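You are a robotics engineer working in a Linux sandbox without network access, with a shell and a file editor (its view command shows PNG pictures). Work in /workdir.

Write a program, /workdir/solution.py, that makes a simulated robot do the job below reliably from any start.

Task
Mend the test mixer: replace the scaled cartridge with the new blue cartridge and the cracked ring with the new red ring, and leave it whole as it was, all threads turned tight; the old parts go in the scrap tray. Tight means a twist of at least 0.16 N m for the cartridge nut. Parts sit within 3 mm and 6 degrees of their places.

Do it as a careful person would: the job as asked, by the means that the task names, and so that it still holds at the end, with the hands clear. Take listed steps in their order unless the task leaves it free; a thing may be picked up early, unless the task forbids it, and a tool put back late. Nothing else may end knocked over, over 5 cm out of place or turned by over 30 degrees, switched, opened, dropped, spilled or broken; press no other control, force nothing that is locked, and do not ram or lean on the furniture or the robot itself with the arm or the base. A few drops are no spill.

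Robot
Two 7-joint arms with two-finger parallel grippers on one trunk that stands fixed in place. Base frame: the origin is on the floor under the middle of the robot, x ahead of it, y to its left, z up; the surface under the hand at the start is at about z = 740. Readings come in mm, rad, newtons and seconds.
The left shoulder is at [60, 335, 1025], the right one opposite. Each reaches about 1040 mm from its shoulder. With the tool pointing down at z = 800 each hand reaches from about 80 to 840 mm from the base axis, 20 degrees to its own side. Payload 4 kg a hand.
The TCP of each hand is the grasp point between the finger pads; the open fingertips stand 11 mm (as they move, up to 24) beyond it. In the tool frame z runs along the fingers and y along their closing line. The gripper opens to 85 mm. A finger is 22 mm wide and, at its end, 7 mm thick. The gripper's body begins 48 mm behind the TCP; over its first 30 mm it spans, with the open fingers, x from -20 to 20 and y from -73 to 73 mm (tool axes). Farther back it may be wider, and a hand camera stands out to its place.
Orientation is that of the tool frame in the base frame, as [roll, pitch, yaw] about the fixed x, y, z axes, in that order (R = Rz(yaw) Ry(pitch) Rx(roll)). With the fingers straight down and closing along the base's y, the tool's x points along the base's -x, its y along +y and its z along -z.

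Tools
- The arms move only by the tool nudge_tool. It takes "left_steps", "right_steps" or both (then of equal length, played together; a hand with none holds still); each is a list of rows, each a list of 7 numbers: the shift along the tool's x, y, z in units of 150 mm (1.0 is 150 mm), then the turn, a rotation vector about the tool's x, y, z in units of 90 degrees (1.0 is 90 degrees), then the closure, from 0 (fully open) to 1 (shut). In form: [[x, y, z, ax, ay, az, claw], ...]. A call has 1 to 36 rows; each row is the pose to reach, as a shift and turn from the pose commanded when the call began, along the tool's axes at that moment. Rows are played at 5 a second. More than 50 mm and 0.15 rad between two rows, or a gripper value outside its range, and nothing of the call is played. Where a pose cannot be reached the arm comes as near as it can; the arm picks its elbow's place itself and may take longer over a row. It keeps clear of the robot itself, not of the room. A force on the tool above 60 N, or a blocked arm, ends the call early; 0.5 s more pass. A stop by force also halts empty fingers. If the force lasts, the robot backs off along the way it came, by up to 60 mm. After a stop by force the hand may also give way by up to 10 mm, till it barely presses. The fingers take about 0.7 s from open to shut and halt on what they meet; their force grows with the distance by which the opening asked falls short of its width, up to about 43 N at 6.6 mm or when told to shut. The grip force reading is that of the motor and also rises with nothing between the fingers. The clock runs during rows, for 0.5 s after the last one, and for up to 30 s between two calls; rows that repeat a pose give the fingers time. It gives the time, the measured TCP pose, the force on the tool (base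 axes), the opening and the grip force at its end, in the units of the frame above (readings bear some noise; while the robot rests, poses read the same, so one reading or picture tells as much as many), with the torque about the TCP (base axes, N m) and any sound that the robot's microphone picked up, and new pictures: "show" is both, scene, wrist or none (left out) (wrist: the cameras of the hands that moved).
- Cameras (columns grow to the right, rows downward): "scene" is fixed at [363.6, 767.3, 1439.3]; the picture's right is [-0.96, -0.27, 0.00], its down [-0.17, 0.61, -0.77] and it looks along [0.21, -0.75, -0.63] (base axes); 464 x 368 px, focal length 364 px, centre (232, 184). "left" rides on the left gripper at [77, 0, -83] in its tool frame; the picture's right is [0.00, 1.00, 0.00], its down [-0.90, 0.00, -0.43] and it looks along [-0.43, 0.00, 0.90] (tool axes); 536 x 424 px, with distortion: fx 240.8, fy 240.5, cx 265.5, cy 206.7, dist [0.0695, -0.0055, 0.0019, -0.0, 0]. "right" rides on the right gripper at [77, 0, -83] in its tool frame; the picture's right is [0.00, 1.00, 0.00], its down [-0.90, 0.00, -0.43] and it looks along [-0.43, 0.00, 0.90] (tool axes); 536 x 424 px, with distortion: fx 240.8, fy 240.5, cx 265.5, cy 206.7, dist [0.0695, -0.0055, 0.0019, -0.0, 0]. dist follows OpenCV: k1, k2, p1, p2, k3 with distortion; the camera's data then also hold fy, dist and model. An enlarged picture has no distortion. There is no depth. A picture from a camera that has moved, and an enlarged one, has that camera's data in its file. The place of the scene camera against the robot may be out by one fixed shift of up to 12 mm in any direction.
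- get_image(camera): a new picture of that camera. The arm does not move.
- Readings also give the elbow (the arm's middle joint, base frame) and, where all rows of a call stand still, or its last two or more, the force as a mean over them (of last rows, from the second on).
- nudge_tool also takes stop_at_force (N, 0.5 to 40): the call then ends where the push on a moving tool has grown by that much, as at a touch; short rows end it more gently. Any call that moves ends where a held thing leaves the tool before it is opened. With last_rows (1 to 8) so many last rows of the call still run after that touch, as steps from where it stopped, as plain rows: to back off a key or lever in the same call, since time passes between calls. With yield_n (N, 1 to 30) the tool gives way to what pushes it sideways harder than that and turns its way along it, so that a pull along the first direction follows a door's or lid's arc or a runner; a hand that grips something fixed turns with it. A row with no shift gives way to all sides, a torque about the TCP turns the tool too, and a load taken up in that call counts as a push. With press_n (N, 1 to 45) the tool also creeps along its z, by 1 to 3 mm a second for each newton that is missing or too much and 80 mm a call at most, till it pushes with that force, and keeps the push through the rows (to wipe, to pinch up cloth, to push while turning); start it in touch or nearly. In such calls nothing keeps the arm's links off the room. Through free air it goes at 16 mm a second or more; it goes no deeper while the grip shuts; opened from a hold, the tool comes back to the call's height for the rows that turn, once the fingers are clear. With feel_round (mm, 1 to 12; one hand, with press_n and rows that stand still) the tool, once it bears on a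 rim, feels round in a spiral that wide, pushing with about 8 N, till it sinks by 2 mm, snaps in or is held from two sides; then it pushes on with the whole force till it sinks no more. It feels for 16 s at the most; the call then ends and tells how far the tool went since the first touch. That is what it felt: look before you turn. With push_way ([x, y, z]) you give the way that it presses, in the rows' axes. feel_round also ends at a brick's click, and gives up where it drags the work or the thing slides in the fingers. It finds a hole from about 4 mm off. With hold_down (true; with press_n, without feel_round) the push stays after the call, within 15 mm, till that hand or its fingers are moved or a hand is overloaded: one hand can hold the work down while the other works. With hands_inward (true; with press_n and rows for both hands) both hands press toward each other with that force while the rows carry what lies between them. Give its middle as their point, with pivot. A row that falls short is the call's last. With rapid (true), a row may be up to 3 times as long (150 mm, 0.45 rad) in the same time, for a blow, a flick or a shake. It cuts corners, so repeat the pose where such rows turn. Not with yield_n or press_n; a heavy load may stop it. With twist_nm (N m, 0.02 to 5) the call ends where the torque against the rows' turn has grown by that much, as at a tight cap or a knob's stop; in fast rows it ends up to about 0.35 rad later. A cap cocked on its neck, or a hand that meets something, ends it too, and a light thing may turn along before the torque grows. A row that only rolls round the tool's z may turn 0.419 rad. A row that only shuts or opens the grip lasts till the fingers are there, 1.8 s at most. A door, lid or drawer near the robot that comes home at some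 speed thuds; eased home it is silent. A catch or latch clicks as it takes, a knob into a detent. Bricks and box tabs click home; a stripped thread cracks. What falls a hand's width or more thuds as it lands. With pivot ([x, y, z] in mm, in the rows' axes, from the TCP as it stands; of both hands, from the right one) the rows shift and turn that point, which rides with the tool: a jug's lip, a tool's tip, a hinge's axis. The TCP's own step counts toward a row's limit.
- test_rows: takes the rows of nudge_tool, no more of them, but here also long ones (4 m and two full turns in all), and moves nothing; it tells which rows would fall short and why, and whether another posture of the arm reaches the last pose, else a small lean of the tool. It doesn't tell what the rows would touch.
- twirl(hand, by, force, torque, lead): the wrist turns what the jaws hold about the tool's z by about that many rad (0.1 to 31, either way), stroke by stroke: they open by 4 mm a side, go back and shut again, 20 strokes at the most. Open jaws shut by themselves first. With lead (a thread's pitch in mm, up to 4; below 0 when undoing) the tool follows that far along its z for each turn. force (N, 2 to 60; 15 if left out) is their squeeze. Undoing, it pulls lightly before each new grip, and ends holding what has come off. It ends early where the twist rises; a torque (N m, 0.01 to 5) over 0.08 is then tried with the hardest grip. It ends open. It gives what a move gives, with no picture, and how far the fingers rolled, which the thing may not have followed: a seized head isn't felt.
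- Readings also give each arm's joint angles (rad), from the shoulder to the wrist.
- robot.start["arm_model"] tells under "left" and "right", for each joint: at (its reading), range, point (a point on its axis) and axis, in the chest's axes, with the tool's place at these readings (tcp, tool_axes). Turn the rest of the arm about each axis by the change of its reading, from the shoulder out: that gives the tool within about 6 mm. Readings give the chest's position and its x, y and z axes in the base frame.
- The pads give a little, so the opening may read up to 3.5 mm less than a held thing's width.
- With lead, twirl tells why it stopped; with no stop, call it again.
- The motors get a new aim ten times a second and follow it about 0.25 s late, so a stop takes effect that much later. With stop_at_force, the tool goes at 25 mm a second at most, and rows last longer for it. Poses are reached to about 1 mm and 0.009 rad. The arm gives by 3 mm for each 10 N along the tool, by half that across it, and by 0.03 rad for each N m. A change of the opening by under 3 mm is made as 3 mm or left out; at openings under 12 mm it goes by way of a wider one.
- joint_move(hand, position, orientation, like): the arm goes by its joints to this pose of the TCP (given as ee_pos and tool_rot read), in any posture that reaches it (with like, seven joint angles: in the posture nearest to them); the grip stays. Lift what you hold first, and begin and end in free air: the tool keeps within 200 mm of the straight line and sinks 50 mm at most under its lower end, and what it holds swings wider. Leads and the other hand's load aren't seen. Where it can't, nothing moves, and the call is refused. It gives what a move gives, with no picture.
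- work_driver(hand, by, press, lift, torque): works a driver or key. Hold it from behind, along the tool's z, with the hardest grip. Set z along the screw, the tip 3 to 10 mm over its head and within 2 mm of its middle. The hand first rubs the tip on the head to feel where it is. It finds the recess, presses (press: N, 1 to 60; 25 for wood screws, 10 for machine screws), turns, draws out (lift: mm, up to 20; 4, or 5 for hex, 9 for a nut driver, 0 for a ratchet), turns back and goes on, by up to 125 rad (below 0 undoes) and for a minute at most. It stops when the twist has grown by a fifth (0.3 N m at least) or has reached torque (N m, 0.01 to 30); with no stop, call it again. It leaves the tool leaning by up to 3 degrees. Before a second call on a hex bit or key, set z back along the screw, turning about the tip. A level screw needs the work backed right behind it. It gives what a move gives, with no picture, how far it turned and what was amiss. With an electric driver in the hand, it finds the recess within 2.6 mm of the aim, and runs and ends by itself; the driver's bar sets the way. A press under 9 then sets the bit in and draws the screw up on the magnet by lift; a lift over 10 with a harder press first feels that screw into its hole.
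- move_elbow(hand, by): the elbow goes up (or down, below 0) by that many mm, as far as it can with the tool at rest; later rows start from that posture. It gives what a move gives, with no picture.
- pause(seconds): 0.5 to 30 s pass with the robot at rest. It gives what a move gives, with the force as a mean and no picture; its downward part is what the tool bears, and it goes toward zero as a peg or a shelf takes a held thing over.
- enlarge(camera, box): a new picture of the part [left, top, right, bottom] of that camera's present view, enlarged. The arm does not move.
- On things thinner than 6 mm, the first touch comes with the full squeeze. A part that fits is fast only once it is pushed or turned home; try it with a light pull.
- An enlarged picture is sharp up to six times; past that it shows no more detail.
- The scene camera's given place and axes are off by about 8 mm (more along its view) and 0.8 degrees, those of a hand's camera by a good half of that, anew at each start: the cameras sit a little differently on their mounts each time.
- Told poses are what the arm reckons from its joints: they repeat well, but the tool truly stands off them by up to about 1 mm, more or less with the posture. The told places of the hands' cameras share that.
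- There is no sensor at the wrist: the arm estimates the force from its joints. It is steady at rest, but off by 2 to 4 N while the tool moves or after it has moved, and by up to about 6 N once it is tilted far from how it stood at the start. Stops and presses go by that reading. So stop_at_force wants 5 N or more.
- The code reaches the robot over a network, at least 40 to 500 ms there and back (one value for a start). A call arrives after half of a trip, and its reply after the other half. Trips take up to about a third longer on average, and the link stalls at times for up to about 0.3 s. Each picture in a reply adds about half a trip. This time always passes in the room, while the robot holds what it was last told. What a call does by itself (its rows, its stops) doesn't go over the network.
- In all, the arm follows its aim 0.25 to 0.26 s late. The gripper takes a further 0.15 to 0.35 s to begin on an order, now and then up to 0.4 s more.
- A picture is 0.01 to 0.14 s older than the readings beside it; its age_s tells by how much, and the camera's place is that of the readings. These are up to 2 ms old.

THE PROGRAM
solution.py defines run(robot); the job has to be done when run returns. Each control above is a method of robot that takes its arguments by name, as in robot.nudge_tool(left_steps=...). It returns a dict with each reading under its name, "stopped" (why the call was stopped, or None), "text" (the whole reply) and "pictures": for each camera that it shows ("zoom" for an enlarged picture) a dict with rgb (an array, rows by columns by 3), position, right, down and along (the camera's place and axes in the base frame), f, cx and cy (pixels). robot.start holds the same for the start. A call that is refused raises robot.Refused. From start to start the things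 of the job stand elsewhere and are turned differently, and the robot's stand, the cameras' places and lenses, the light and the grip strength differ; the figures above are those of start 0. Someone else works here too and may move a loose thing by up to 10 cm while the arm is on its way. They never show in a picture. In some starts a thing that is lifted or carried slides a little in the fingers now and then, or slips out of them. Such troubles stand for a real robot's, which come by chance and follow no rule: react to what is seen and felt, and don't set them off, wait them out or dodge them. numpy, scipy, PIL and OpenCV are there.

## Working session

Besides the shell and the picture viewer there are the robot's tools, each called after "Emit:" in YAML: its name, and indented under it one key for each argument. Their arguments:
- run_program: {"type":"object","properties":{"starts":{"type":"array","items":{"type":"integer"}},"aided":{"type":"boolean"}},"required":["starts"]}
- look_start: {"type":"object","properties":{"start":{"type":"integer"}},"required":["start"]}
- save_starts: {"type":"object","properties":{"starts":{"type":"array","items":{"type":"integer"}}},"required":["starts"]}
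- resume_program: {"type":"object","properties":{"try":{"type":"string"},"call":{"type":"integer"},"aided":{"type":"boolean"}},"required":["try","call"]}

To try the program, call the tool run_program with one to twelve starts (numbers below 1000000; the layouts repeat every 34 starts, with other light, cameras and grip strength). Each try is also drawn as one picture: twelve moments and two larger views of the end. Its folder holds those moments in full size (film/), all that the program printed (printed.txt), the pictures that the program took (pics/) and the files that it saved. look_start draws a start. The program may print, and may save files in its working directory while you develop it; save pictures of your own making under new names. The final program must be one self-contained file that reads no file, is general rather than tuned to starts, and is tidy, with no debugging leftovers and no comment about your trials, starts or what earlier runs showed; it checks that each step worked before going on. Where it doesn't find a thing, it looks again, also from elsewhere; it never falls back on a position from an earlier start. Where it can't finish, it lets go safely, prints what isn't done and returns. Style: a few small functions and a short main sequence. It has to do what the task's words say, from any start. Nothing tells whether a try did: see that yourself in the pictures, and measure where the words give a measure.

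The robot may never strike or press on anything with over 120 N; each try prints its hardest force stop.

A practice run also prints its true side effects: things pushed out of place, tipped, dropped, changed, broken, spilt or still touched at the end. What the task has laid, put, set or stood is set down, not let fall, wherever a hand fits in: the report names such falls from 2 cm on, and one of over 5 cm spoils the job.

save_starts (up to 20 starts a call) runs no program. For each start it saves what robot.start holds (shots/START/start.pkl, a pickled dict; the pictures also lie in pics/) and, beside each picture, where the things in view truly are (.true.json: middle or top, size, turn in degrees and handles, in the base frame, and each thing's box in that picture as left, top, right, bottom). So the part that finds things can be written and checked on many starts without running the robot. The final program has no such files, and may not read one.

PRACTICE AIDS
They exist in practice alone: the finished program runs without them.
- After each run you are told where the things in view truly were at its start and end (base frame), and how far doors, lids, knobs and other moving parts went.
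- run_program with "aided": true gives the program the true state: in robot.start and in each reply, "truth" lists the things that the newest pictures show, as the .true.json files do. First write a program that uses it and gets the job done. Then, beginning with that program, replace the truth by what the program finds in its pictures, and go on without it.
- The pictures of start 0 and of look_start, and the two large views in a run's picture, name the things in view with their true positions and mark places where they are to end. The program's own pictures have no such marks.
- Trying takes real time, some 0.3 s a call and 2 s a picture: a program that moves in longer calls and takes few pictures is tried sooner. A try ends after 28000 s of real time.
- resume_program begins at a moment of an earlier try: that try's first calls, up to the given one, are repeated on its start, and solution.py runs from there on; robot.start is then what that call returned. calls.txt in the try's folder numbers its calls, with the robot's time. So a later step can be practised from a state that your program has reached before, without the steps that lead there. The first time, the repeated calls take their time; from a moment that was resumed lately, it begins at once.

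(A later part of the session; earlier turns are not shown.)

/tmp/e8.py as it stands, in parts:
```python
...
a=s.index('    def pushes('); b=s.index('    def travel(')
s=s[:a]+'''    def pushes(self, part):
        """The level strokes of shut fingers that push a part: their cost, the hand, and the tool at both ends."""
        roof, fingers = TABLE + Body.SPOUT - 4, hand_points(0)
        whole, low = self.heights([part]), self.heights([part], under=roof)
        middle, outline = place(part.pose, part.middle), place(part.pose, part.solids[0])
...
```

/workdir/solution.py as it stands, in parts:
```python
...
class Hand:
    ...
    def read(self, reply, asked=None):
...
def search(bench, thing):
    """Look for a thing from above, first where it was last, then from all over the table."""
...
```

Emit:
run_program:
  starts: [130,131,132,133,134,135,136,137,138,139,140,141]

```text
start 130: the program ran to its end; ended at 620 s after 284 calls; force stops 0; side effects: none; picture: runs/042_start130/film.png
truly, at the start (base frame, mm): blue cartridge middle [703.0, -109.0, 774.0], turned 4.0 degrees; red ring middle [665.0, -203.0, 745.0], turned 115.0 degrees; tap shroud middle [630.0, 50.0, 878.0], turned -90.0 degrees; mixer lever middle [595.0, 50.0, 916.0], turned -90.0 degrees; scrap tray top [755.0, 279.0, 744.0], turned -61.0 degrees
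truly, at the end (base frame, mm): blue cartridge middle [630.0, 50.0, 886.0], turned 22.0 degrees; red ring middle [630.0, 49.0, 895.0], turned 142.0 degrees; tap shroud middle [630.0, 50.0, 878.0], turned -108.0 degrees; mixer lever middle [595.0, 50.0, 916.0], turned -90.0 degrees; scaled cartridge middle [763.0, 256.0, 777.0], turned 2.0 degrees; cracked ring middle [738.0, 299.0, 749.0], turned -3.0 degrees; scrap tray top [755.0, 279.0, 744.0], turned -61.0 degrees; scrap tray middle [755.0, 279.0, 757.0], turned -61.0 degrees; leaflet middle [943.0, -67.0, 873.0], turned -71.0 degrees
The mixer is mended.

start 131: the program ran to its end; ended at 651 s after 291 calls; force stops 0; side effects: none; picture: runs/042_start131/film.png
truly, at the start (base frame, mm): blue cartridge middle [570.0, -519.0, 774.0], turned 39.0 degrees; red ring middle [490.0, -442.0, 745.0], turned 154.0 degrees; tap shroud middle [630.0, -150.0, 878.0], turned -90.0 degrees; mixer lever middle [596.0, -150.0, 916.0], turned -90.0 degrees; scrap tray top [546.0, 66.0, 744.0], turned -71.0 degrees; scrap tray middle [546.0, 66.0, 757.0], turned -71.0 degrees
truly, at the end (base frame, mm): blue cartridge middle [630.0, -150.0, 886.0], turned 86.0 degrees; red ring middle [630.0, -150.0, 895.0], turned -165.0 degrees; tap shroud middle [630.0, -150.0, 878.0], turned -73.0 degrees; mixer lever middle [596.0, -150.0, 916.0], turned -89.0 degrees; scaled cartridge middle [534.0, 92.0, 777.0], turned -134.0 degrees; cracked ring middle [549.0, 44.0, 749.0], turned -135.0 degrees; scrap tray top [546.0, 66.0, 744.0], turned -71.0 degrees; scrap tray middle [546.0, 66.0, 757.0], turned -71.0 degrees
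The mixer is mended.

start 132: the program ran to its end; ended at 617 s after 284 calls; force stops 0; side effects: none; picture: runs/042_start132/film.png
truly, at the start (base frame, mm): blue cartridge middle [616.0, -221.0, 774.0], turned 161.0 degrees; red ring middle [719.0, 147.0, 745.0], turned 123.0 degrees; tap shroud middle [630.0, 50.0, 878.0], turned -90.0 degrees; mixer lever middle [595.0, 50.0, 916.0], turned -90.0 degrees; scrap tray top [503.0, 309.0, 744.0], turned -58.0 degrees; scrap tray middle [503.0, 309.0, 757.0], turned -58.0 degrees
truly, at the end (base frame, mm): blue cartridge middle [630.0, 50.0, 886.0], turned -167.0 degrees; red ring middle [630.0, 51.0, 895.0], turned -71.0 degrees; tap shroud middle [630.0, 50.0, 878.0], turned -103.0 degrees; mixer lever middle [595.0, 51.0, 916.0], turned -91.0 degrees; scaled cartridge middle [515.0, 288.0, 777.0], turned 18.0 degrees; cracked ring middle [488.0, 330.0, 749.0], turned 2.0 degrees; scrap tray top [503.0, 309.0, 744.0], turned -58.0 degrees; scrap tray middle [503.0, 309.0, 757.0], turned -58.0 degrees
The mixer is mended.

start 133: the program ran to its end; ended at 770 s after 342 calls; force stops 0; side effects: none; picture: runs/042_start133/film.png
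truly, at the start (base frame, mm): blue cartridge middle [651.0, -352.0, 774.0], turned 143.0 degrees; red ring middle [720.0, -208.0, 745.0], turned -51.0 degrees; tap shroud middle [680.0, -50.0, 878.0], turned -90.0 degrees; mixer lever middle [646.0, -50.0, 916.0], turned -90.0 degrees; scrap tray top [545.0, 208.0, 744.0], turned -111.0 degrees
truly, at the end (base frame, mm): blue cartridge middle [680.0, -50.0, 886.0], turned 174.0 degrees; red ring middle [680.0, -49.0, 895.0], turned -31.0 degrees; tap shroud middle [680.0, -50.0, 878.0], turned -74.0 degrees; mixer lever middle [646.0, -50.0, 916.0], turned -90.0 degrees; scaled cartridge middle [550.0, 232.0, 777.0], turned -29.0 degrees; cracked ring middle [532.0, 186.0, 749.0], turned -166.0 degrees; scrap tray top [545.0, 208.0, 744.0], turned -111.0 degrees; scrap tray middle [545.0, 208.0, 757.0], turned -111.0 degrees
Trouble: the lever slipped out of the fingers.
Trouble: the lever slipped out of the fingers.
The mixer is mended.

start 134: the program ran to its end; ended at 640 s after 285 calls; force stops 0; side effects: none; picture: runs/042_start134/film.png
truly, at the start (base frame, mm): blue cartridge middle [506.0, -93.0, 774.0], turned 170.0 degrees; red ring middle [575.0, -193.0, 745.0], turned -126.0 degrees; tap shroud middle [630.0, 50.0, 878.0], turned -90.0 degrees; mixer lever middle [595.0, 50.0, 916.0], turned -90.0 degrees; scrap tray top [512.0, 353.0, 744.0], turned -88.0 degrees; scrap tray middle [512.0, 353.0, 757.0], turned -88.0 degrees
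truly, at the end (base frame, mm): blue cartridge middle [630.0, 50.0, 886.0], turned 180.0 degrees; red ring middle [630.0, 50.0, 895.0], turned -99.0 degrees; tap shroud middle [630.0, 50.0, 878.0], turned -103.0 degrees; mixer lever middle [595.0, 51.0, 916.0], turned -92.0 degrees; scaled cartridge middle [511.0, 324.0, 777.0], turned -14.0 degrees; cracked ring middle [510.0, 375.0, 749.0], turned -31.0 degrees; scrap tray top [512.0, 353.0, 744.0], turned -88.0 degrees; scrap tray middle [512.0, 353.0, 757.0], turned -88.0 degrees
The mixer is mended.

start 135: the program ran to its end; ended at 639 s after 292 calls; force stops 0; side effects: none; picture: runs/042_start135/film.png
truly, at the start (base frame, mm): blue cartridge middle [501.0, -193.0, 774.0], turned 42.0 degrees; red ring middle [678.0, -181.0, 745.0], turned 151.0 degrees; tap shroud middle [680.0, -50.0, 878.0], turned -90.0 degrees; mixer lever middle [646.0, -50.0, 916.0], turned -90.0 degrees; scrap tray top [723.0, 325.0, 744.0], turned -88.0 degrees
truly, at the end (base frame, mm): blue cartridge middle [680.0, -50.0, 886.0], turned 40.0 degrees; red ring middle [680.0, -49.0, 895.0], turned 163.0 degrees; tap shroud middle [680.0, -50.0, 878.0], turned -72.0 degrees; mixer lever middle [646.0, -50.0, 916.0], turned -90.0 degrees; scaled cartridge middle [721.0, 299.0, 777.0], turned 0.0 degrees; cracked ring middle [718.0, 348.0, 749.0], turned -18.0 degrees; scrap tray top [723.0, 325.0, 744.0], turned -88.0 degrees; scrap tray middle [723.0, 325.0, 757.0], turned -88.0 degrees
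The mixer is mended.

start 136: the program ran to its end; ended at 644 s after 286 calls; force stops 0; side effects: none; picture: runs/042_start136/film.png
truly, at the start (base frame, mm): blue cartridge middle [760.0, -128.0, 774.0], turned 128.0 degrees; red ring middle [521.0, -303.0, 745.0], turned -178.0 degrees; tap shroud middle [630.0, 0.0, 878.0], turned -90.0 degrees; mixer lever middle [595.0, 0.0, 916.0], turned -90.0 degrees; scrap tray top [607.0, 352.0, 744.0], turned -110.0 degrees; scrap tray middle [607.0, 352.0, 757.0], turned -110.0 degrees
truly, at the end (base frame, mm): red ring middle [630.0, -1.0, 895.0], turned -150.0 degrees; tap shroud middle [630.0, 0.0, 878.0], turned -108.0 degrees; mixer lever middle [596.0, -1.0, 916.0], turned -89.0 degrees; scaled cartridge middle [618.0, 374.0, 777.0], turned -44.0 degrees; cracked ring middle [601.0, 327.0, 749.0], turned -61.0 degrees; scrap tray top [607.0, 352.0, 744.0], turned -110.0 degrees; scrap tray middle [607.0, 352.0, 757.0], turned -110.0 degrees
The mixer is mended.

start 137: the program ran to its end; ended at 630 s after 296 calls; force stops 0; side effects: none; picture: runs/042_start137/film.png
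truly, at the start (base frame, mm): blue cartridge middle [458.0, -220.0, 774.0], turned -62.0 degrees; red ring middle [630.0, -144.0, 745.0], turned -26.0 degrees; tap shroud middle [630.0, 0.0, 878.0], turned -90.0 degrees; mixer lever middle [595.0, 0.0, 916.0], turned -90.0 degrees; scrap tray top [748.0, 246.0, 744.0], turned -55.0 degrees
truly, at the end (base frame, mm): blue cartridge middle [630.0, 0.0, 886.0], turned -47.0 degrees; red ring middle [629.0, 0.0, 895.0], turned -24.0 degrees; tap shroud middle [630.0, 0.0, 878.0], turned -92.0 degrees; mixer lever middle [596.0, 1.0, 916.0], turned -91.0 degrees; scaled cartridge middle [757.0, 225.0, 777.0], turned 15.0 degrees; cracked ring middle [728.0, 267.0, 749.0], turned -2.0 degrees; scrap tray top [748.0, 246.0, 744.0], turned -55.0 degrees; scrap tray middle [748.0, 246.0, 757.0], turned -55.0 degrees
The mixer is mended.

start 138: the program ran to its end; ended at 734 s after 278 calls; force stops 0; side effects: none; picture: runs/042_start138/film.png
truly, at the start (base frame, mm): blue cartridge middle [726.0, -96.0, 774.0], turned 26.0 degrees; red ring middle [675.0, -187.0, 745.0], turned -100.0 degrees; tap shroud middle [680.0, 50.0, 878.0], turned -90.0 degrees; mixer lever middle [645.0, 50.0, 916.0], turned -90.0 degrees; scrap tray top [679.0, 293.0, 744.0], turned -107.0 degrees
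truly, at the end (base frame, mm): red ring middle [680.0, 50.0, 895.0], turned -71.0 degrees; tap shroud middle [680.0, 50.0, 878.0], turned -110.0 degrees; mixer lever middle [645.0, 51.0, 916.0], turned -91.0 degrees; scaled cartridge middle [684.0, 314.0, 777.0], turned -28.0 degrees; cracked ring middle [669.0, 265.0, 749.0], turned -47.0 degrees; scrap tray top [679.0, 293.0, 744.0], turned -107.0 degrees; scrap tray middle [679.0, 293.0, 757.0], turned -107.0 degrees
The mixer is mended.

start 139: the program ran to its end; ended at 621 s after 296 calls; force stops 0; side effects: none; picture: runs/042_start139/film.png
truly, at the start (base frame, mm): blue cartridge middle [718.0, -371.0, 774.0], turned 1.0 degrees; red ring middle [611.0, -307.0, 745.0], turned 176.0 degrees; tap shroud middle [630.0, -150.0, 878.0], turned -90.0 degrees; mixer lever middle [595.0, -150.0, 916.0], turned -90.0 degrees; scrap tray top [633.0, 127.0, 744.0], turned -82.0 degrees; scrap tray middle [633.0, 127.0, 757.0], turned -82.0 degrees
truly, at the end (base frame, mm): blue cartridge middle [630.0, -150.0, 886.0], turned 29.0 degrees; tap shroud middle [630.0, -150.0, 878.0], turned -78.0 degrees; mixer lever middle [596.0, -150.0, 916.0], turned -89.0 degrees; scaled cartridge middle [624.0, 153.0, 777.0], turned -147.0 degrees; cracked ring middle [632.0, 104.0, 749.0], turned -122.0 degrees; scrap tray top [633.0, 128.0, 744.0], turned -82.0 degrees; scrap tray middle [633.0, 128.0, 757.0], turned -82.0 degrees
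The mixer is mended.

start 140: the program ran to its end; ended at 630 s after 296 calls; force stops 0; side effects: none; picture: runs/042_start140/film.png
truly, at the start (base frame, mm): blue cartridge middle [634.0, -394.0, 774.0], turned 104.0 degrees; red ring middle [788.0, -25.0, 745.0], turned -179.0 degrees; tap shroud middle [630.0, -50.0, 878.0], turned -90.0 degrees; mixer lever middle [595.0, -50.0, 916.0], turned -90.0 degrees; scrap tray top [755.0, 265.0, 744.0], turned -84.0 degrees
truly, at the end (base frame, mm): blue cartridge middle [630.0, -50.0, 886.0], turned 136.0 degrees; red ring middle [630.0, -50.0, 895.0], turned -72.0 degrees; tap shroud middle [630.0, -50.0, 878.0], turned -71.0 degrees; mixer lever middle [595.0, -50.0, 916.0], turned -90.0 degrees; scaled cartridge middle [756.0, 237.0, 777.0], turned -1.0 degrees; cracked ring middle [751.0, 287.0, 749.0], turned -12.0 degrees; scrap tray top [755.0, 265.0, 744.0], turned -84.0 degrees; scrap tray middle [755.0, 265.0, 757.0], turned -84.0 degrees
The mixer is mended.

start 141: the program ran to its end; ended at 673 s after 289 calls; force stops 0; side effects: none; picture: runs/042_start141/film.png
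truly, at the start (base frame, mm): blue cartridge middle [560.0, -201.0, 774.0], turned -123.0 degrees; red ring middle [394.0, -193.0, 745.0], turned 113.0 degrees; tap shroud middle [630.0, -50.0, 878.0], turned -90.0 degrees; mixer lever middle [596.0, -50.0, 916.0], turned -90.0 degrees; scrap tray top [665.0, 168.0, 744.0], turned -103.0 degrees; scrap tray middle [665.0, 168.0, 757.0], turned -103.0 degrees
truly, at the end (base frame, mm): blue cartridge middle [630.0, -50.0, 886.0], turned -107.0 degrees; red ring middle [631.0, -50.0, 895.0], turned 113.0 degrees; tap shroud middle [630.0, -50.0, 878.0], turned -75.0 degrees; mixer lever middle [596.0, -51.0, 916.0], turned -87.0 degrees; scaled cartridge middle [655.0, 145.0, 777.0], turned -12.0 degrees; cracked ring middle [667.0, 192.0, 749.0], turned -30.0 degrees; scrap tray top [665.0, 168.0, 744.0], turned -103.0 degrees; scrap tray middle [665.0, 168.0, 757.0], turned -103.0 degrees
The mixer is mended.
```

View /workdir/runs/042_start133/film.png

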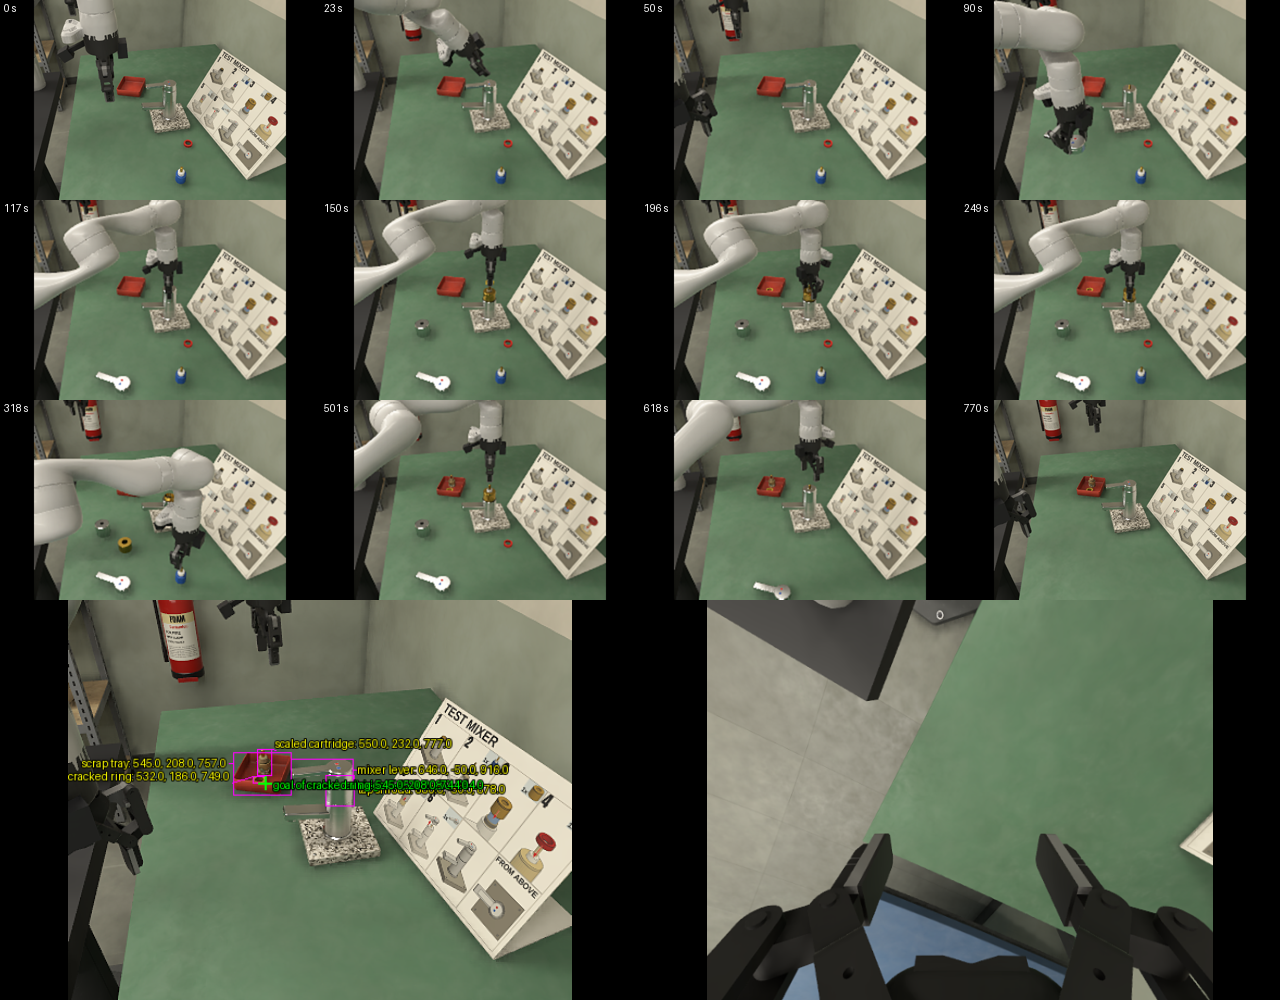

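```bash
cd /workdir && ls runs/042_start136 runs/042_start136/film | head -30; grep -c twirl runs/042_start1*/calls.txt | tr '\n' ' '; cat runs/042_start133/printed.txt; grep -n twirl runs/042_start136/calls.txt
```

```text
runs/042_start136:
calls.txt
film
film.png
pics
printed.txt
solution.py

runs/042_start136/film:
00_0s.png
01_27s.png
02_52s.png
03_80s.png
04_109s.png
05_139s.png
06_187s.png
07_237s.png
08_299s.png
09_371s.png
10_531s.png
11_644s.png
runs/042_start130/calls.txt:3 runs/042_start131/calls.txt:3 runs/042_start132/calls.txt:3 runs/042_start133/calls.txt:3 runs/042_start134/calls.txt:3 runs/042_start135/calls.txt:3 runs/042_start136/calls.txt:3 runs/042_start137/calls.txt:3 runs/042_start138/calls.txt:3 runs/042_start139/calls.txt:3 runs/042_start140/calls.txt:3 runs/042_start141/calls.txt:3 Trouble: the lever slipped out of the fingers.
Trouble: the lever slipped out of the fingers.
The mixer is mended.
196:196 435.4 s twirl
197:197 478.2 s twirl
198:198 491.9 s twirl
```

Emit:
run_program:
  starts: [142,143,144,145,146,147,148,149,150,151,152,153]

```text
start 142: the program ran to its end; ended at 625 s after 299 calls; force stops 0; side effects: none; picture: runs/043_start142/film.png
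truly, at the start (base frame, mm): blue cartridge middle [637.0, -263.0, 774.0], turned 27.0 degrees; red ring middle [456.0, -241.0, 745.0], turned 30.0 degrees; tap shroud middle [630.0, -50.0, 878.0], turned -90.0 degrees; mixer lever middle [596.0, -50.0, 916.0], turned -90.0 degrees; scrap tray top [495.0, 234.0, 744.0], turned -117.0 degrees; scrap tray middle [495.0, 234.0, 757.0], turned -117.0 degrees
truly, at the end (base frame, mm): blue cartridge middle [630.0, -49.0, 886.0], turned 51.0 degrees; red ring middle [630.0, -49.0, 895.0], turned 44.0 degrees; tap shroud middle [630.0, -50.0, 878.0], turned -71.0 degrees; mixer lever middle [596.0, -50.0, 916.0], turned -89.0 degrees; scaled cartridge middle [505.0, 254.0, 777.0], turned -26.0 degrees; cracked ring middle [482.0, 211.0, 749.0], turned -178.0 degrees; scrap tray top [495.0, 234.0, 744.0], turned -117.0 degrees; scrap tray middle [495.0, 234.0, 757.0], turned -117.0 degrees
The mixer is mended.

start 143: the program ran to its end; ended at 671 s after 309 calls; force stops 0; side effects: none; picture: runs/043_start143/film.png
truly, at the start (base frame, mm): blue cartridge middle [726.0, -269.0, 774.0], turned -54.0 degrees; red ring middle [636.0, -331.0, 745.0], turned -145.0 degrees; tap shroud middle [630.0, -100.0, 878.0], turned -90.0 degrees; mixer lever middle [596.0, -100.0, 916.0], turned -90.0 degrees; scrap tray top [718.0, 269.0, 744.0], turned -71.0 degrees
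truly, at the end (base frame, mm): blue cartridge middle [630.0, -99.0, 886.0], turned -39.0 degrees; red ring middle [630.0, -99.0, 895.0], turned -114.0 degrees; tap shroud middle [630.0, -100.0, 878.0], turned -76.0 degrees; mixer lever middle [596.0, -99.0, 916.0], turned -91.0 degrees; scaled cartridge middle [725.0, 243.0, 777.0], turned 13.0 degrees; cracked ring middle [707.0, 290.0, 749.0], turned -1.0 degrees; scrap tray top [718.0, 269.0, 744.0], turned -71.0 degrees; scrap tray middle [718.0, 269.0, 757.0], turned -71.0 degrees
The mixer is mended.

start 144: the program ran to its end; ended at 608 s after 293 calls; force stops 0; side effects: none; picture: runs/043_start144/film.png
truly, at the start (base frame, mm): blue cartridge middle [644.0, -258.0, 774.0], turned 160.0 degrees; red ring middle [797.0, -69.0, 745.0], turned 139.0 degrees; tap shroud middle [680.0, -100.0, 878.0], turned -90.0 degrees; mixer lever middle [645.0, -100.0, 916.0], turned -90.0 degrees; scrap tray top [598.0, 244.0, 744.0], turned -87.0 degrees
truly, at the end (base frame, mm): blue cartridge middle [680.0, -100.0, 886.0], turned 178.0 degrees; red ring middle [680.0, -100.0, 895.0], turned 150.0 degrees; tap shroud middle [680.0, -100.0, 878.0], turned -80.0 degrees; mixer lever middle [646.0, -100.0, 916.0], turned -89.0 degrees; scaled cartridge middle [596.0, 216.0, 777.0], turned -1.0 degrees; cracked ring middle [593.0, 267.0, 749.0], turned 0.0 degrees; scrap tray top [598.0, 244.0, 744.0], turned -87.0 degrees; scrap tray middle [598.0, 244.0, 757.0], turned -87.0 degrees
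The mixer is mended.

start 145: the program ran to its end; ended at 655 s after 287 calls; force stops 0; side effects: none; picture: runs/043_start145/film.png
truly, at the start (base frame, mm): blue cartridge middle [523.0, -324.0, 774.0], turned 109.0 degrees; red ring middle [534.0, -179.0, 745.0], turned 158.0 degrees; tap shroud middle [630.0, -50.0, 878.0], turned -90.0 degrees; mixer lever middle [595.0, -50.0, 916.0], turned -90.0 degrees; scrap tray top [520.0, 296.0, 744.0], turned -58.0 degrees; scrap tray middle [520.0, 296.0, 757.0], turned -58.0 degrees
truly, at the end (base frame, mm): blue cartridge middle [630.0, -50.0, 886.0], turned 133.0 degrees; red ring middle [630.0, -50.0, 895.0], turned -159.0 degrees; tap shroud middle [630.0, -50.0, 878.0], turned -94.0 degrees; mixer lever middle [596.0, -51.0, 916.0], turned -88.0 degrees; scaled cartridge middle [532.0, 273.0, 777.0], turned 30.0 degrees; cracked ring middle [505.0, 316.0, 749.0], turned 14.0 degrees; scrap tray top [520.0, 296.0, 744.0], turned -58.0 degrees; scrap tray middle [520.0, 296.0, 757.0], turned -58.0 degrees
The mixer is mended.

start 146: the program ran to its end; ended at 657 s after 283 calls; force stops 0; side effects: none; picture: runs/043_start146/film.png
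truly, at the start (base frame, mm): blue cartridge middle [625.0, -237.0, 774.0], turned -91.0 degrees; red ring middle [484.0, -379.0, 745.0], turned -154.0 degrees; tap shroud middle [630.0, -50.0, 878.0], turned -90.0 degrees; mixer lever middle [595.0, -50.0, 916.0], turned -90.0 degrees; scrap tray top [491.0, 276.0, 744.0], turned -73.0 degrees
truly, at the end (base frame, mm): blue cartridge middle [630.0, -50.0, 886.0], turned -73.0 degrees; red ring middle [630.0, -50.0, 895.0], turned -122.0 degrees; tap shroud middle [630.0, -50.0, 878.0], turned -77.0 degrees; mixer lever middle [596.0, -51.0, 916.0], turned -88.0 degrees; scaled cartridge middle [498.0, 252.0, 777.0], turned 15.0 degrees; cracked ring middle [483.0, 300.0, 749.0], turned -15.0 degrees; scrap tray top [491.0, 276.0, 744.0], turned -73.0 degrees; scrap tray middle [491.0, 276.0, 757.0], turned -73.0 degrees
The mixer is mended.

start 147: the program ran to its end; ended at 793 s after 341 calls; force stops 0; side effects: none; picture: runs/043_start147/film.png
truly, at the start (base frame, mm): blue cartridge middle [513.0, -140.0, 774.0], turned -122.0 degrees; red ring middle [677.0, -240.0, 745.0], turned -113.0 degrees; tap shroud middle [680.0, -100.0, 878.0], turned -90.0 degrees; mixer lever middle [646.0, -100.0, 916.0], turned -90.0 degrees; scrap tray top [604.0, 289.0, 744.0], turned -108.0 degrees
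truly, at the end (base frame, mm): blue cartridge middle [680.0, -99.0, 886.0], turned -140.0 degrees; red ring middle [680.0, -100.0, 895.0], turned -104.0 degrees; tap shroud middle [680.0, -100.0, 878.0], turned -82.0 degrees; mixer lever middle [646.0, -100.0, 916.0], turned -90.0 degrees; scaled cartridge middle [591.0, 261.0, 777.0], turned -31.0 degrees; cracked ring middle [606.0, 309.0, 749.0], turned -31.0 degrees; scrap tray top [604.0, 288.0, 744.0], turned -108.0 degrees; scrap tray middle [604.0, 288.0, 757.0], turned -108.0 degrees
Trouble: the fingers missed the red ring, or caught more.
Trouble: the shroud does not sit right.
The mixer is mended.

start 148: the program ran to its end; ended at 741 s after 320 calls; force stops 0; side effects: none; picture: runs/043_start148/film.png
truly, at the start (base frame, mm): blue cartridge middle [614.0, -349.0, 774.0], turned -83.0 degrees; red ring middle [675.0, -359.0, 745.0], turned 71.0 degrees; tap shroud middle [680.0, -100.0, 878.0], turned -90.0 degrees; mixer lever middle [646.0, -100.0, 916.0], turned -90.0 degrees; scrap tray top [707.0, 200.0, 744.0], turned -120.0 degrees
truly, at the end (base frame, mm): blue cartridge middle [680.0, -99.0, 886.0], turned -52.0 degrees; red ring middle [680.0, -100.0, 895.0], turned 83.0 degrees; tap shroud middle [680.0, -100.0, 878.0], turned -71.0 degrees; mixer lever middle [646.0, -101.0, 916.0], turned -88.0 degrees; scaled cartridge middle [687.0, 177.0, 777.0], turned -30.0 degrees; cracked ring middle [711.0, 220.0, 749.0], turned -46.0 degrees; scrap tray top [707.0, 200.0, 744.0], turned -120.0 degrees; scrap tray middle [707.0, 200.0, 757.0], turned -120.0 degrees
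Trouble: the fingers missed the red ring, or caught more.
The mixer is mended.

start 149: the program ran to its end; ended at 592 s after 284 calls; force stops 0; side effects: none; picture: runs/043_start149/film.png
truly, at the start (base frame, mm): blue cartridge middle [629.0, -188.0, 774.0], turned 178.0 degrees; red ring middle [494.0, 6.0, 745.0], turned -126.0 degrees; tap shroud middle [630.0, 0.0, 878.0], turned -90.0 degrees; mixer lever middle [595.0, 0.0, 916.0], turned -90.0 degrees; scrap tray top [733.0, 262.0, 744.0], turned -94.0 degrees
truly, at the end (base frame, mm): blue cartridge middle [630.0, 0.0, 886.0], turned -167.0 degrees; red ring middle [630.0, 1.0, 895.0], turned -125.0 degrees; tap shroud middle [630.0, 0.0, 878.0], turned -109.0 degrees; mixer lever middle [596.0, 1.0, 916.0], turned -91.0 degrees; scaled cartridge middle [727.0, 237.0, 777.0], turned -30.0 degrees; cracked ring middle [730.0, 287.0, 749.0], turned -32.0 degrees; scrap tray top [733.0, 262.0, 744.0], turned -94.0 degrees; scrap tray middle [733.0, 262.0, 757.0], turned -94.0 degrees
The mixer is mended.

start 150: the program ran to its end; ended at 608 s after 297 calls; force stops 0; side effects: none; picture: runs/043_start150/film.png
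truly, at the start (base frame, mm): blue cartridge middle [615.0, -168.0, 774.0], turned 71.0 degrees; red ring middle [728.0, -356.0, 745.0], turned 34.0 degrees; tap shroud middle [630.0, -50.0, 878.0], turned -90.0 degrees; mixer lever middle [595.0, -50.0, 916.0], turned -90.0 degrees; scrap tray top [627.0, 294.0, 744.0], turned -106.0 degrees
truly, at the end (base frame, mm): blue cartridge middle [630.0, -50.0, 886.0], turned 102.0 degrees; red ring middle [630.0, -50.0, 895.0], turned 64.0 degrees; tap shroud middle [630.0, -50.0, 878.0], turned -75.0 degrees; mixer lever middle [596.0, -52.0, 916.0], turned -87.0 degrees; scaled cartridge middle [630.0, 319.0, 777.0], turned -13.0 degrees; cracked ring middle [618.0, 269.0, 749.0], turned -28.0 degrees; scrap tray top [628.0, 293.0, 744.0], turned -106.0 degrees; scrap tray middle [628.0, 293.0, 757.0], turned -106.0 degrees
The mixer is mended.

start 151: the program ran to its end; ended at 638 s after 303 calls; force stops 0; side effects: none; picture: runs/043_start151/film.png
truly, at the start (base frame, mm): blue cartridge middle [760.0, -190.0, 774.0], turned -42.0 degrees; red ring middle [546.0, -277.0, 745.0], turned 56.0 degrees; tap shroud middle [630.0, -50.0, 878.0], turned -90.0 degrees; mixer lever middle [596.0, -50.0, 916.0], turned -90.0 degrees; scrap tray top [520.0, 246.0, 744.0], turned -107.0 degrees
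truly, at the end (base frame, mm): red ring middle [631.0, -50.0, 895.0], turned 67.0 degrees; tap shroud middle [630.0, -50.0, 878.0], turned -74.0 degrees; mixer lever middle [596.0, -51.0, 916.0], turned -88.0 degrees; scaled cartridge middle [525.0, 269.0, 777.0], turned -14.0 degrees; cracked ring middle [510.0, 221.0, 749.0], turned -167.0 degrees; scrap tray top [520.0, 246.0, 744.0], turned -107.0 degrees; scrap tray middle [520.0, 246.0, 757.0], turned -107.0 degrees
The mixer is mended.

start 152: the program ran to its end; ended at 713 s after 284 calls; force stops 0; side effects: none; picture: runs/043_start152/film.png
truly, at the start (base frame, mm): blue cartridge middle [554.0, -30.0, 774.0], turned -129.0 degrees; red ring middle [656.0, -59.0, 745.0], turned -177.0 degrees; tap shroud middle [680.0, 50.0, 878.0], turned -90.0 degrees; mixer lever middle [645.0, 50.0, 916.0], turned -90.0 degrees; scrap tray top [746.0, 322.0, 744.0], turned -120.0 degrees
truly, at the end (base frame, mm): blue cartridge middle [680.0, 50.0, 886.0], turned -158.0 degrees; red ring middle [680.0, 50.0, 895.0], turned 126.0 degrees; tap shroud middle [680.0, 50.0, 878.0], turned -88.0 degrees; mixer lever middle [645.0, 50.0, 916.0], turned -90.0 degrees; scaled cartridge middle [751.0, 343.0, 777.0], turned -46.0 degrees; cracked ring middle [728.0, 299.0, 749.0], turned -62.0 degrees; scrap tray top [746.0, 322.0, 744.0], turned -120.0 degrees; scrap tray middle [746.0, 322.0, 757.0], turned -120.0 degrees
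The mixer is mended.

start 153: the program ran to its end; ended at 670 s after 291 calls; force stops 0; side effects: none; picture: runs/043_start153/film.png
truly, at the start (base frame, mm): blue cartridge middle [447.0, -64.0, 774.0], turned 104.0 degrees; red ring middle [556.0, -346.0, 745.0], turned -172.0 degrees; tap shroud middle [630.0, 0.0, 878.0], turned -90.0 degrees; mixer lever middle [595.0, 0.0, 916.0], turned -90.0 degrees; scrap tray top [520.0, 271.0, 744.0], turned -90.0 degrees
truly, at the end (base frame, mm): blue cartridge middle [630.0, 0.0, 886.0], turned 88.0 degrees; red ring middle [630.0, 0.0, 895.0], turned -150.0 degrees; tap shroud middle [630.0, 0.0, 878.0], turned -74.0 degrees; mixer lever middle [596.0, 1.0, 916.0], turned -92.0 degrees; scaled cartridge middle [519.0, 244.0, 777.0], turned -29.0 degrees; cracked ring middle [519.0, 295.0, 749.0], turned -32.0 degrees; scrap tray top [520.0, 271.0, 744.0], turned -90.0 degrees; scrap tray middle [520.0, 271.0, 757.0], turned -90.0 degrees
The mixer is mended.
```

```bash
cd /workdir && cmp solution.py dev/old/final_042.py && grep -B9 -A14 "missed the red ring" runs/032_start4/log.txt | cut -c1-200; grep -l "missed the red" runs/0*/log.txt; python3 - <<'E'
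import glob,re
W=[]
for f in sorted(glob.glob('/workdir/runs/0[23]*/log.txt')):
    L=open(f).read().split('\n')
    for i,l in enumerate(L):
        if 'take red ring' in l:
            for k in range(i,min(i+25,len(L)-1)):
                if 'stop_at_force' in L[k]:
                    m=re.search(r' w ([\d.]+)',L[k+1])
                    if m: W.append(float(m.group(1)))
                    break
print(sorted(W))
E
```

```text
[345  774.0]   base 95 cartridge nut score 0.60 [630.33 -49.08 852.93] ERR [ 0.33  0.92 -1.07]
[345  774.0] take red ring
[345  774.0]   plan red ring right lean -0.24 rolls 2.79 0.98 [786.72 -27.78 767.25] [635.12 -52.01 916.18] 0.1s
[346  778.4]     nudge r 16  p [786.7 -27.7 944. ] F [-0.9  0.2 -0.5] Tz 0.05 w 54.3 j [ 0.3  1.1 -0.2  0.3  0.1  1.4  0.4] 
[347  780.0]     nudge r 4  p [786.6 -27.3 835.3] F [ 0.8  0.4 -1.3] Tz 0.27 w 54.3 j [ 0.3  1.3 -0.2  0.4  0.1  1.3  0.4] 
[348  780.0]   see 96 r red ring  score 0.79 (0.81 0.79) p [788.21 -23.77 740.17] axis [-0. -0.  1.] yaw -2.0 moved [-2.32  0.45  0.16] ERR [0.21 1.23 0.17] true tilt/yaw [   0. -179.] 0.3s
[349  782.2]     nudge r 5  p [784.6 -27.1 780.6] F [0.1 1.4 1. ] Tz 0.16 w 54.3 j [ 0.3  1.3 -0.2  0.4  0.1  1.2  0.4] 
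[350  784.1]     nudge r 6 {'stop_at_force': 7.0} p [784.7 -27.3 767.5] F [-0.5  0.8  0.2] Tz 0.04 w 54.3 j [ 0.3  1.3 -0.2  0.4  0.1  1.2  0.4] 
[351  785.9]     nudge r 2  p [784.6 -27.3 767.5] F [-0.5  0.8  0.2] Tz 0.05 w 0.0 j [ 0.3  1.3 -0.2  0.4  0.1  1.2  0.4] 
[351  785.9] TROUBLE the fingers missed the red ring, or caught more
[352  787.4]     nudge r 2  p [784.7 -27.4 767.5] F [-0.5  0.7  0.2] Tz 0.05 w 12.0 j [ 0.3  1.3 -0.2  0.4  0.1  1.2  0.4] 
[352  787.4] fit red ring cartridge nut
[352  787.4]   plan red ring right lean -0.24 rolls 2.79 2.03 [784.37 -27.35 767.4 ] [630.62 -54.62 916.18] 0.1s
[352  787.4]   plan red ring right lean -0.24 rolls 2.79 2.03 [784.37 -27.35 767.4 ] [630.62 -54.62 916.18] 0.1s
[353  789.4]     nudge r 6  p [784.1 -28.  958.9] F [-1.4  0.6 -0.8] Tz 0.08 w 84.8 j [ 0.3  1.1 -0.2  0.4  0.1  1.4  0.4] 
[354  791.7]     nudge r 8  p [630.1 -55.1 974.7] F [-0.6 -1.   0.9] Tz 0.10 w 84.8 j [ 0.2  0.8 -0.4  1.   0.1  1.3  1.1] 
[355  791.7]   base 97 cartridge nut score 0.65 [630.2  -49.42 852.59] ERR [ 0.2   0.58 -1.41]
[355  791.7] take red ring
[355  791.7]   plan red ring right lean -0.24 rolls 2.79 2.03 [784.37 -27.35 767.4 ] [630.62 -54.62 916.18] 0.1s
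[356  794.6]     nudge r 9  p [784.2 -27.4 945.2] F [-0.8  1.2 -0.8] Tz 0.24 w 54.0 j [ 0.3  1.1 -0.2  0.4  0.1  1.3  0.4] 
[357  796.2]     nudge r 4  p [784.  -27.3 835.3] F [-0.3  0.5  0.5] Tz 0.11 w 54.0 j [ 0.3  1.2 -0.2  0.4  0.1  1.3  0.4] 
[358  796.2]   see 98 red ring nothing 1
[358  796.2] search red ring
[359  797.9]     nudge r 2  p [784.1 -27.1 854.4] F [0.3 1.  0.1] Tz 0.07 w 54.0 j [ 0.3  1.2 -0.2  0.4  0.1  1.3  0.4] 
runs/022_start37/log.txt
runs/027_start13/log.txt
runs/032_start4/log.txt
[0.0, 0.0, 0.0, 0.0, 31.9, 32.4, 32.4, 32.4, 32.4, 32.4, 32.4, 32.4, 32.5, 32.6, 32.6, 32.7, 32.8, 32.8, 32.8, 32.8, 32.8, 32.8, 32.8, 32.8, 32.8, 32.8, 32.8, 32.8, 32.8, 32.8, 32.9, 32.9, 32.9, 32.9, 32.9, 32.9, 32.9, 33.1, 33.1, 33.1, 33.1, 33.1, 33.1, 33.1, 33.1, 33.1, 33.1, 33.1, 33.1, 33.1, 33.1, 33.2, 33.2, 33.2, 33.2, 33.2, 33.2, 33.2, 33.2, 33.3, 33.3, 33.3, 33.3, 33.3, 33.3, 33.3, 33.3, 33.3, 33.3, 33.3]
```

```bash
cd /workdir && ls runs/043_start147/pics | wc -l; ls runs/043_start147/pics | tail -42 | tr '\n' ' '; echo; awk '$1>=200' runs/043_start147/calls.txt | grep -n enlarge | tr '\n' ' ' | cut -c1-1500
```

```text
166
289_zoom.json 289_zoom.png 292_zoom.json 292_zoom.png 302_zoom.json 302_zoom.png 312_zoom.json 312_zoom.png 314_zoom.json 314_zoom.png 323_zoom.json 323_zoom.png 327_zoom.json 327_zoom.png 330_zoom.json 330_zoom.png 333_zoom.json 333_zoom.png 342_zoom.json 342_zoom.png 350_zoom.json 350_zoom.png 352_zoom.json 352_zoom.png 356_zoom.json 356_zoom.png 364_zoom.json 364_zoom.png 373_zoom.json 373_zoom.png 378_zoom.json 378_zoom.png 379_zoom.json 379_zoom.png 381_zoom.json 381_zoom.png 382_zoom.json 382_zoom.png 384_zoom.json 384_zoom.png 385_zoom.json 385_zoom.png 
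4:203 535.0 s enlarge 7:206 539.4 s enlarge 15:214 554.1 s enlarge 18:217 558.8 s enlarge 22:221 565.4 s enlarge 23:222 566.1 s enlarge 24:223 566.9 s enlarge 25:224 568.9 s enlarge 28:227 573.5 s enlarge 36:235 587.6 s enlarge 44:243 601.0 s enlarge 47:246 607.2 s enlarge 50:249 611.9 s enlarge 59:258 629.7 s enlarge 69:268 649.1 s enlarge 71:270 654.0 s enlarge 79:278 671.1 s enlarge 83:282 682.2 s enlarge 86:285 687.9 s enlarge 89:288 692.8 s enlarge 97:296 709.4 s enlarge 105:304 726.2 s enlarge 107:306 730.8 s enlarge 110:309 736.4 s enlarge 118:317 752.6 s enlarge 127:326 766.5 s enlarge 131:330 776.4 s enlarge 132:331 778.9 s enlarge 134:333 782.4 s enlarge 135:334 783.0 s enlarge 137:336 785.4 s enlarge 138:337 786.1 s enlarge 
```

```bash
cd /workdir && python3 - <<'E'
import glob,cv2,numpy as np
fs=sorted(glob.glob('runs/043_start147/pics/*_zoom.png'))
names=[f for f in fs if 300<=int(f.split('/')[-1][:3])<=352]
ims=[]
for f in names[:8]:
    im=cv2.resize(cv2.imread(f),(402,318))[::-1,::-1].copy(); cv2.putText(im,f.split('/')[-1][:3],(4,18),0,0.6,(0,255,255),2); ims.append(im)
cv2.imwrite('/tmp/a.png',np.vstack([np.hstack(ims[:4]),np.hstack(ims[4:8])]))
E
```

```text
(no output)
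```

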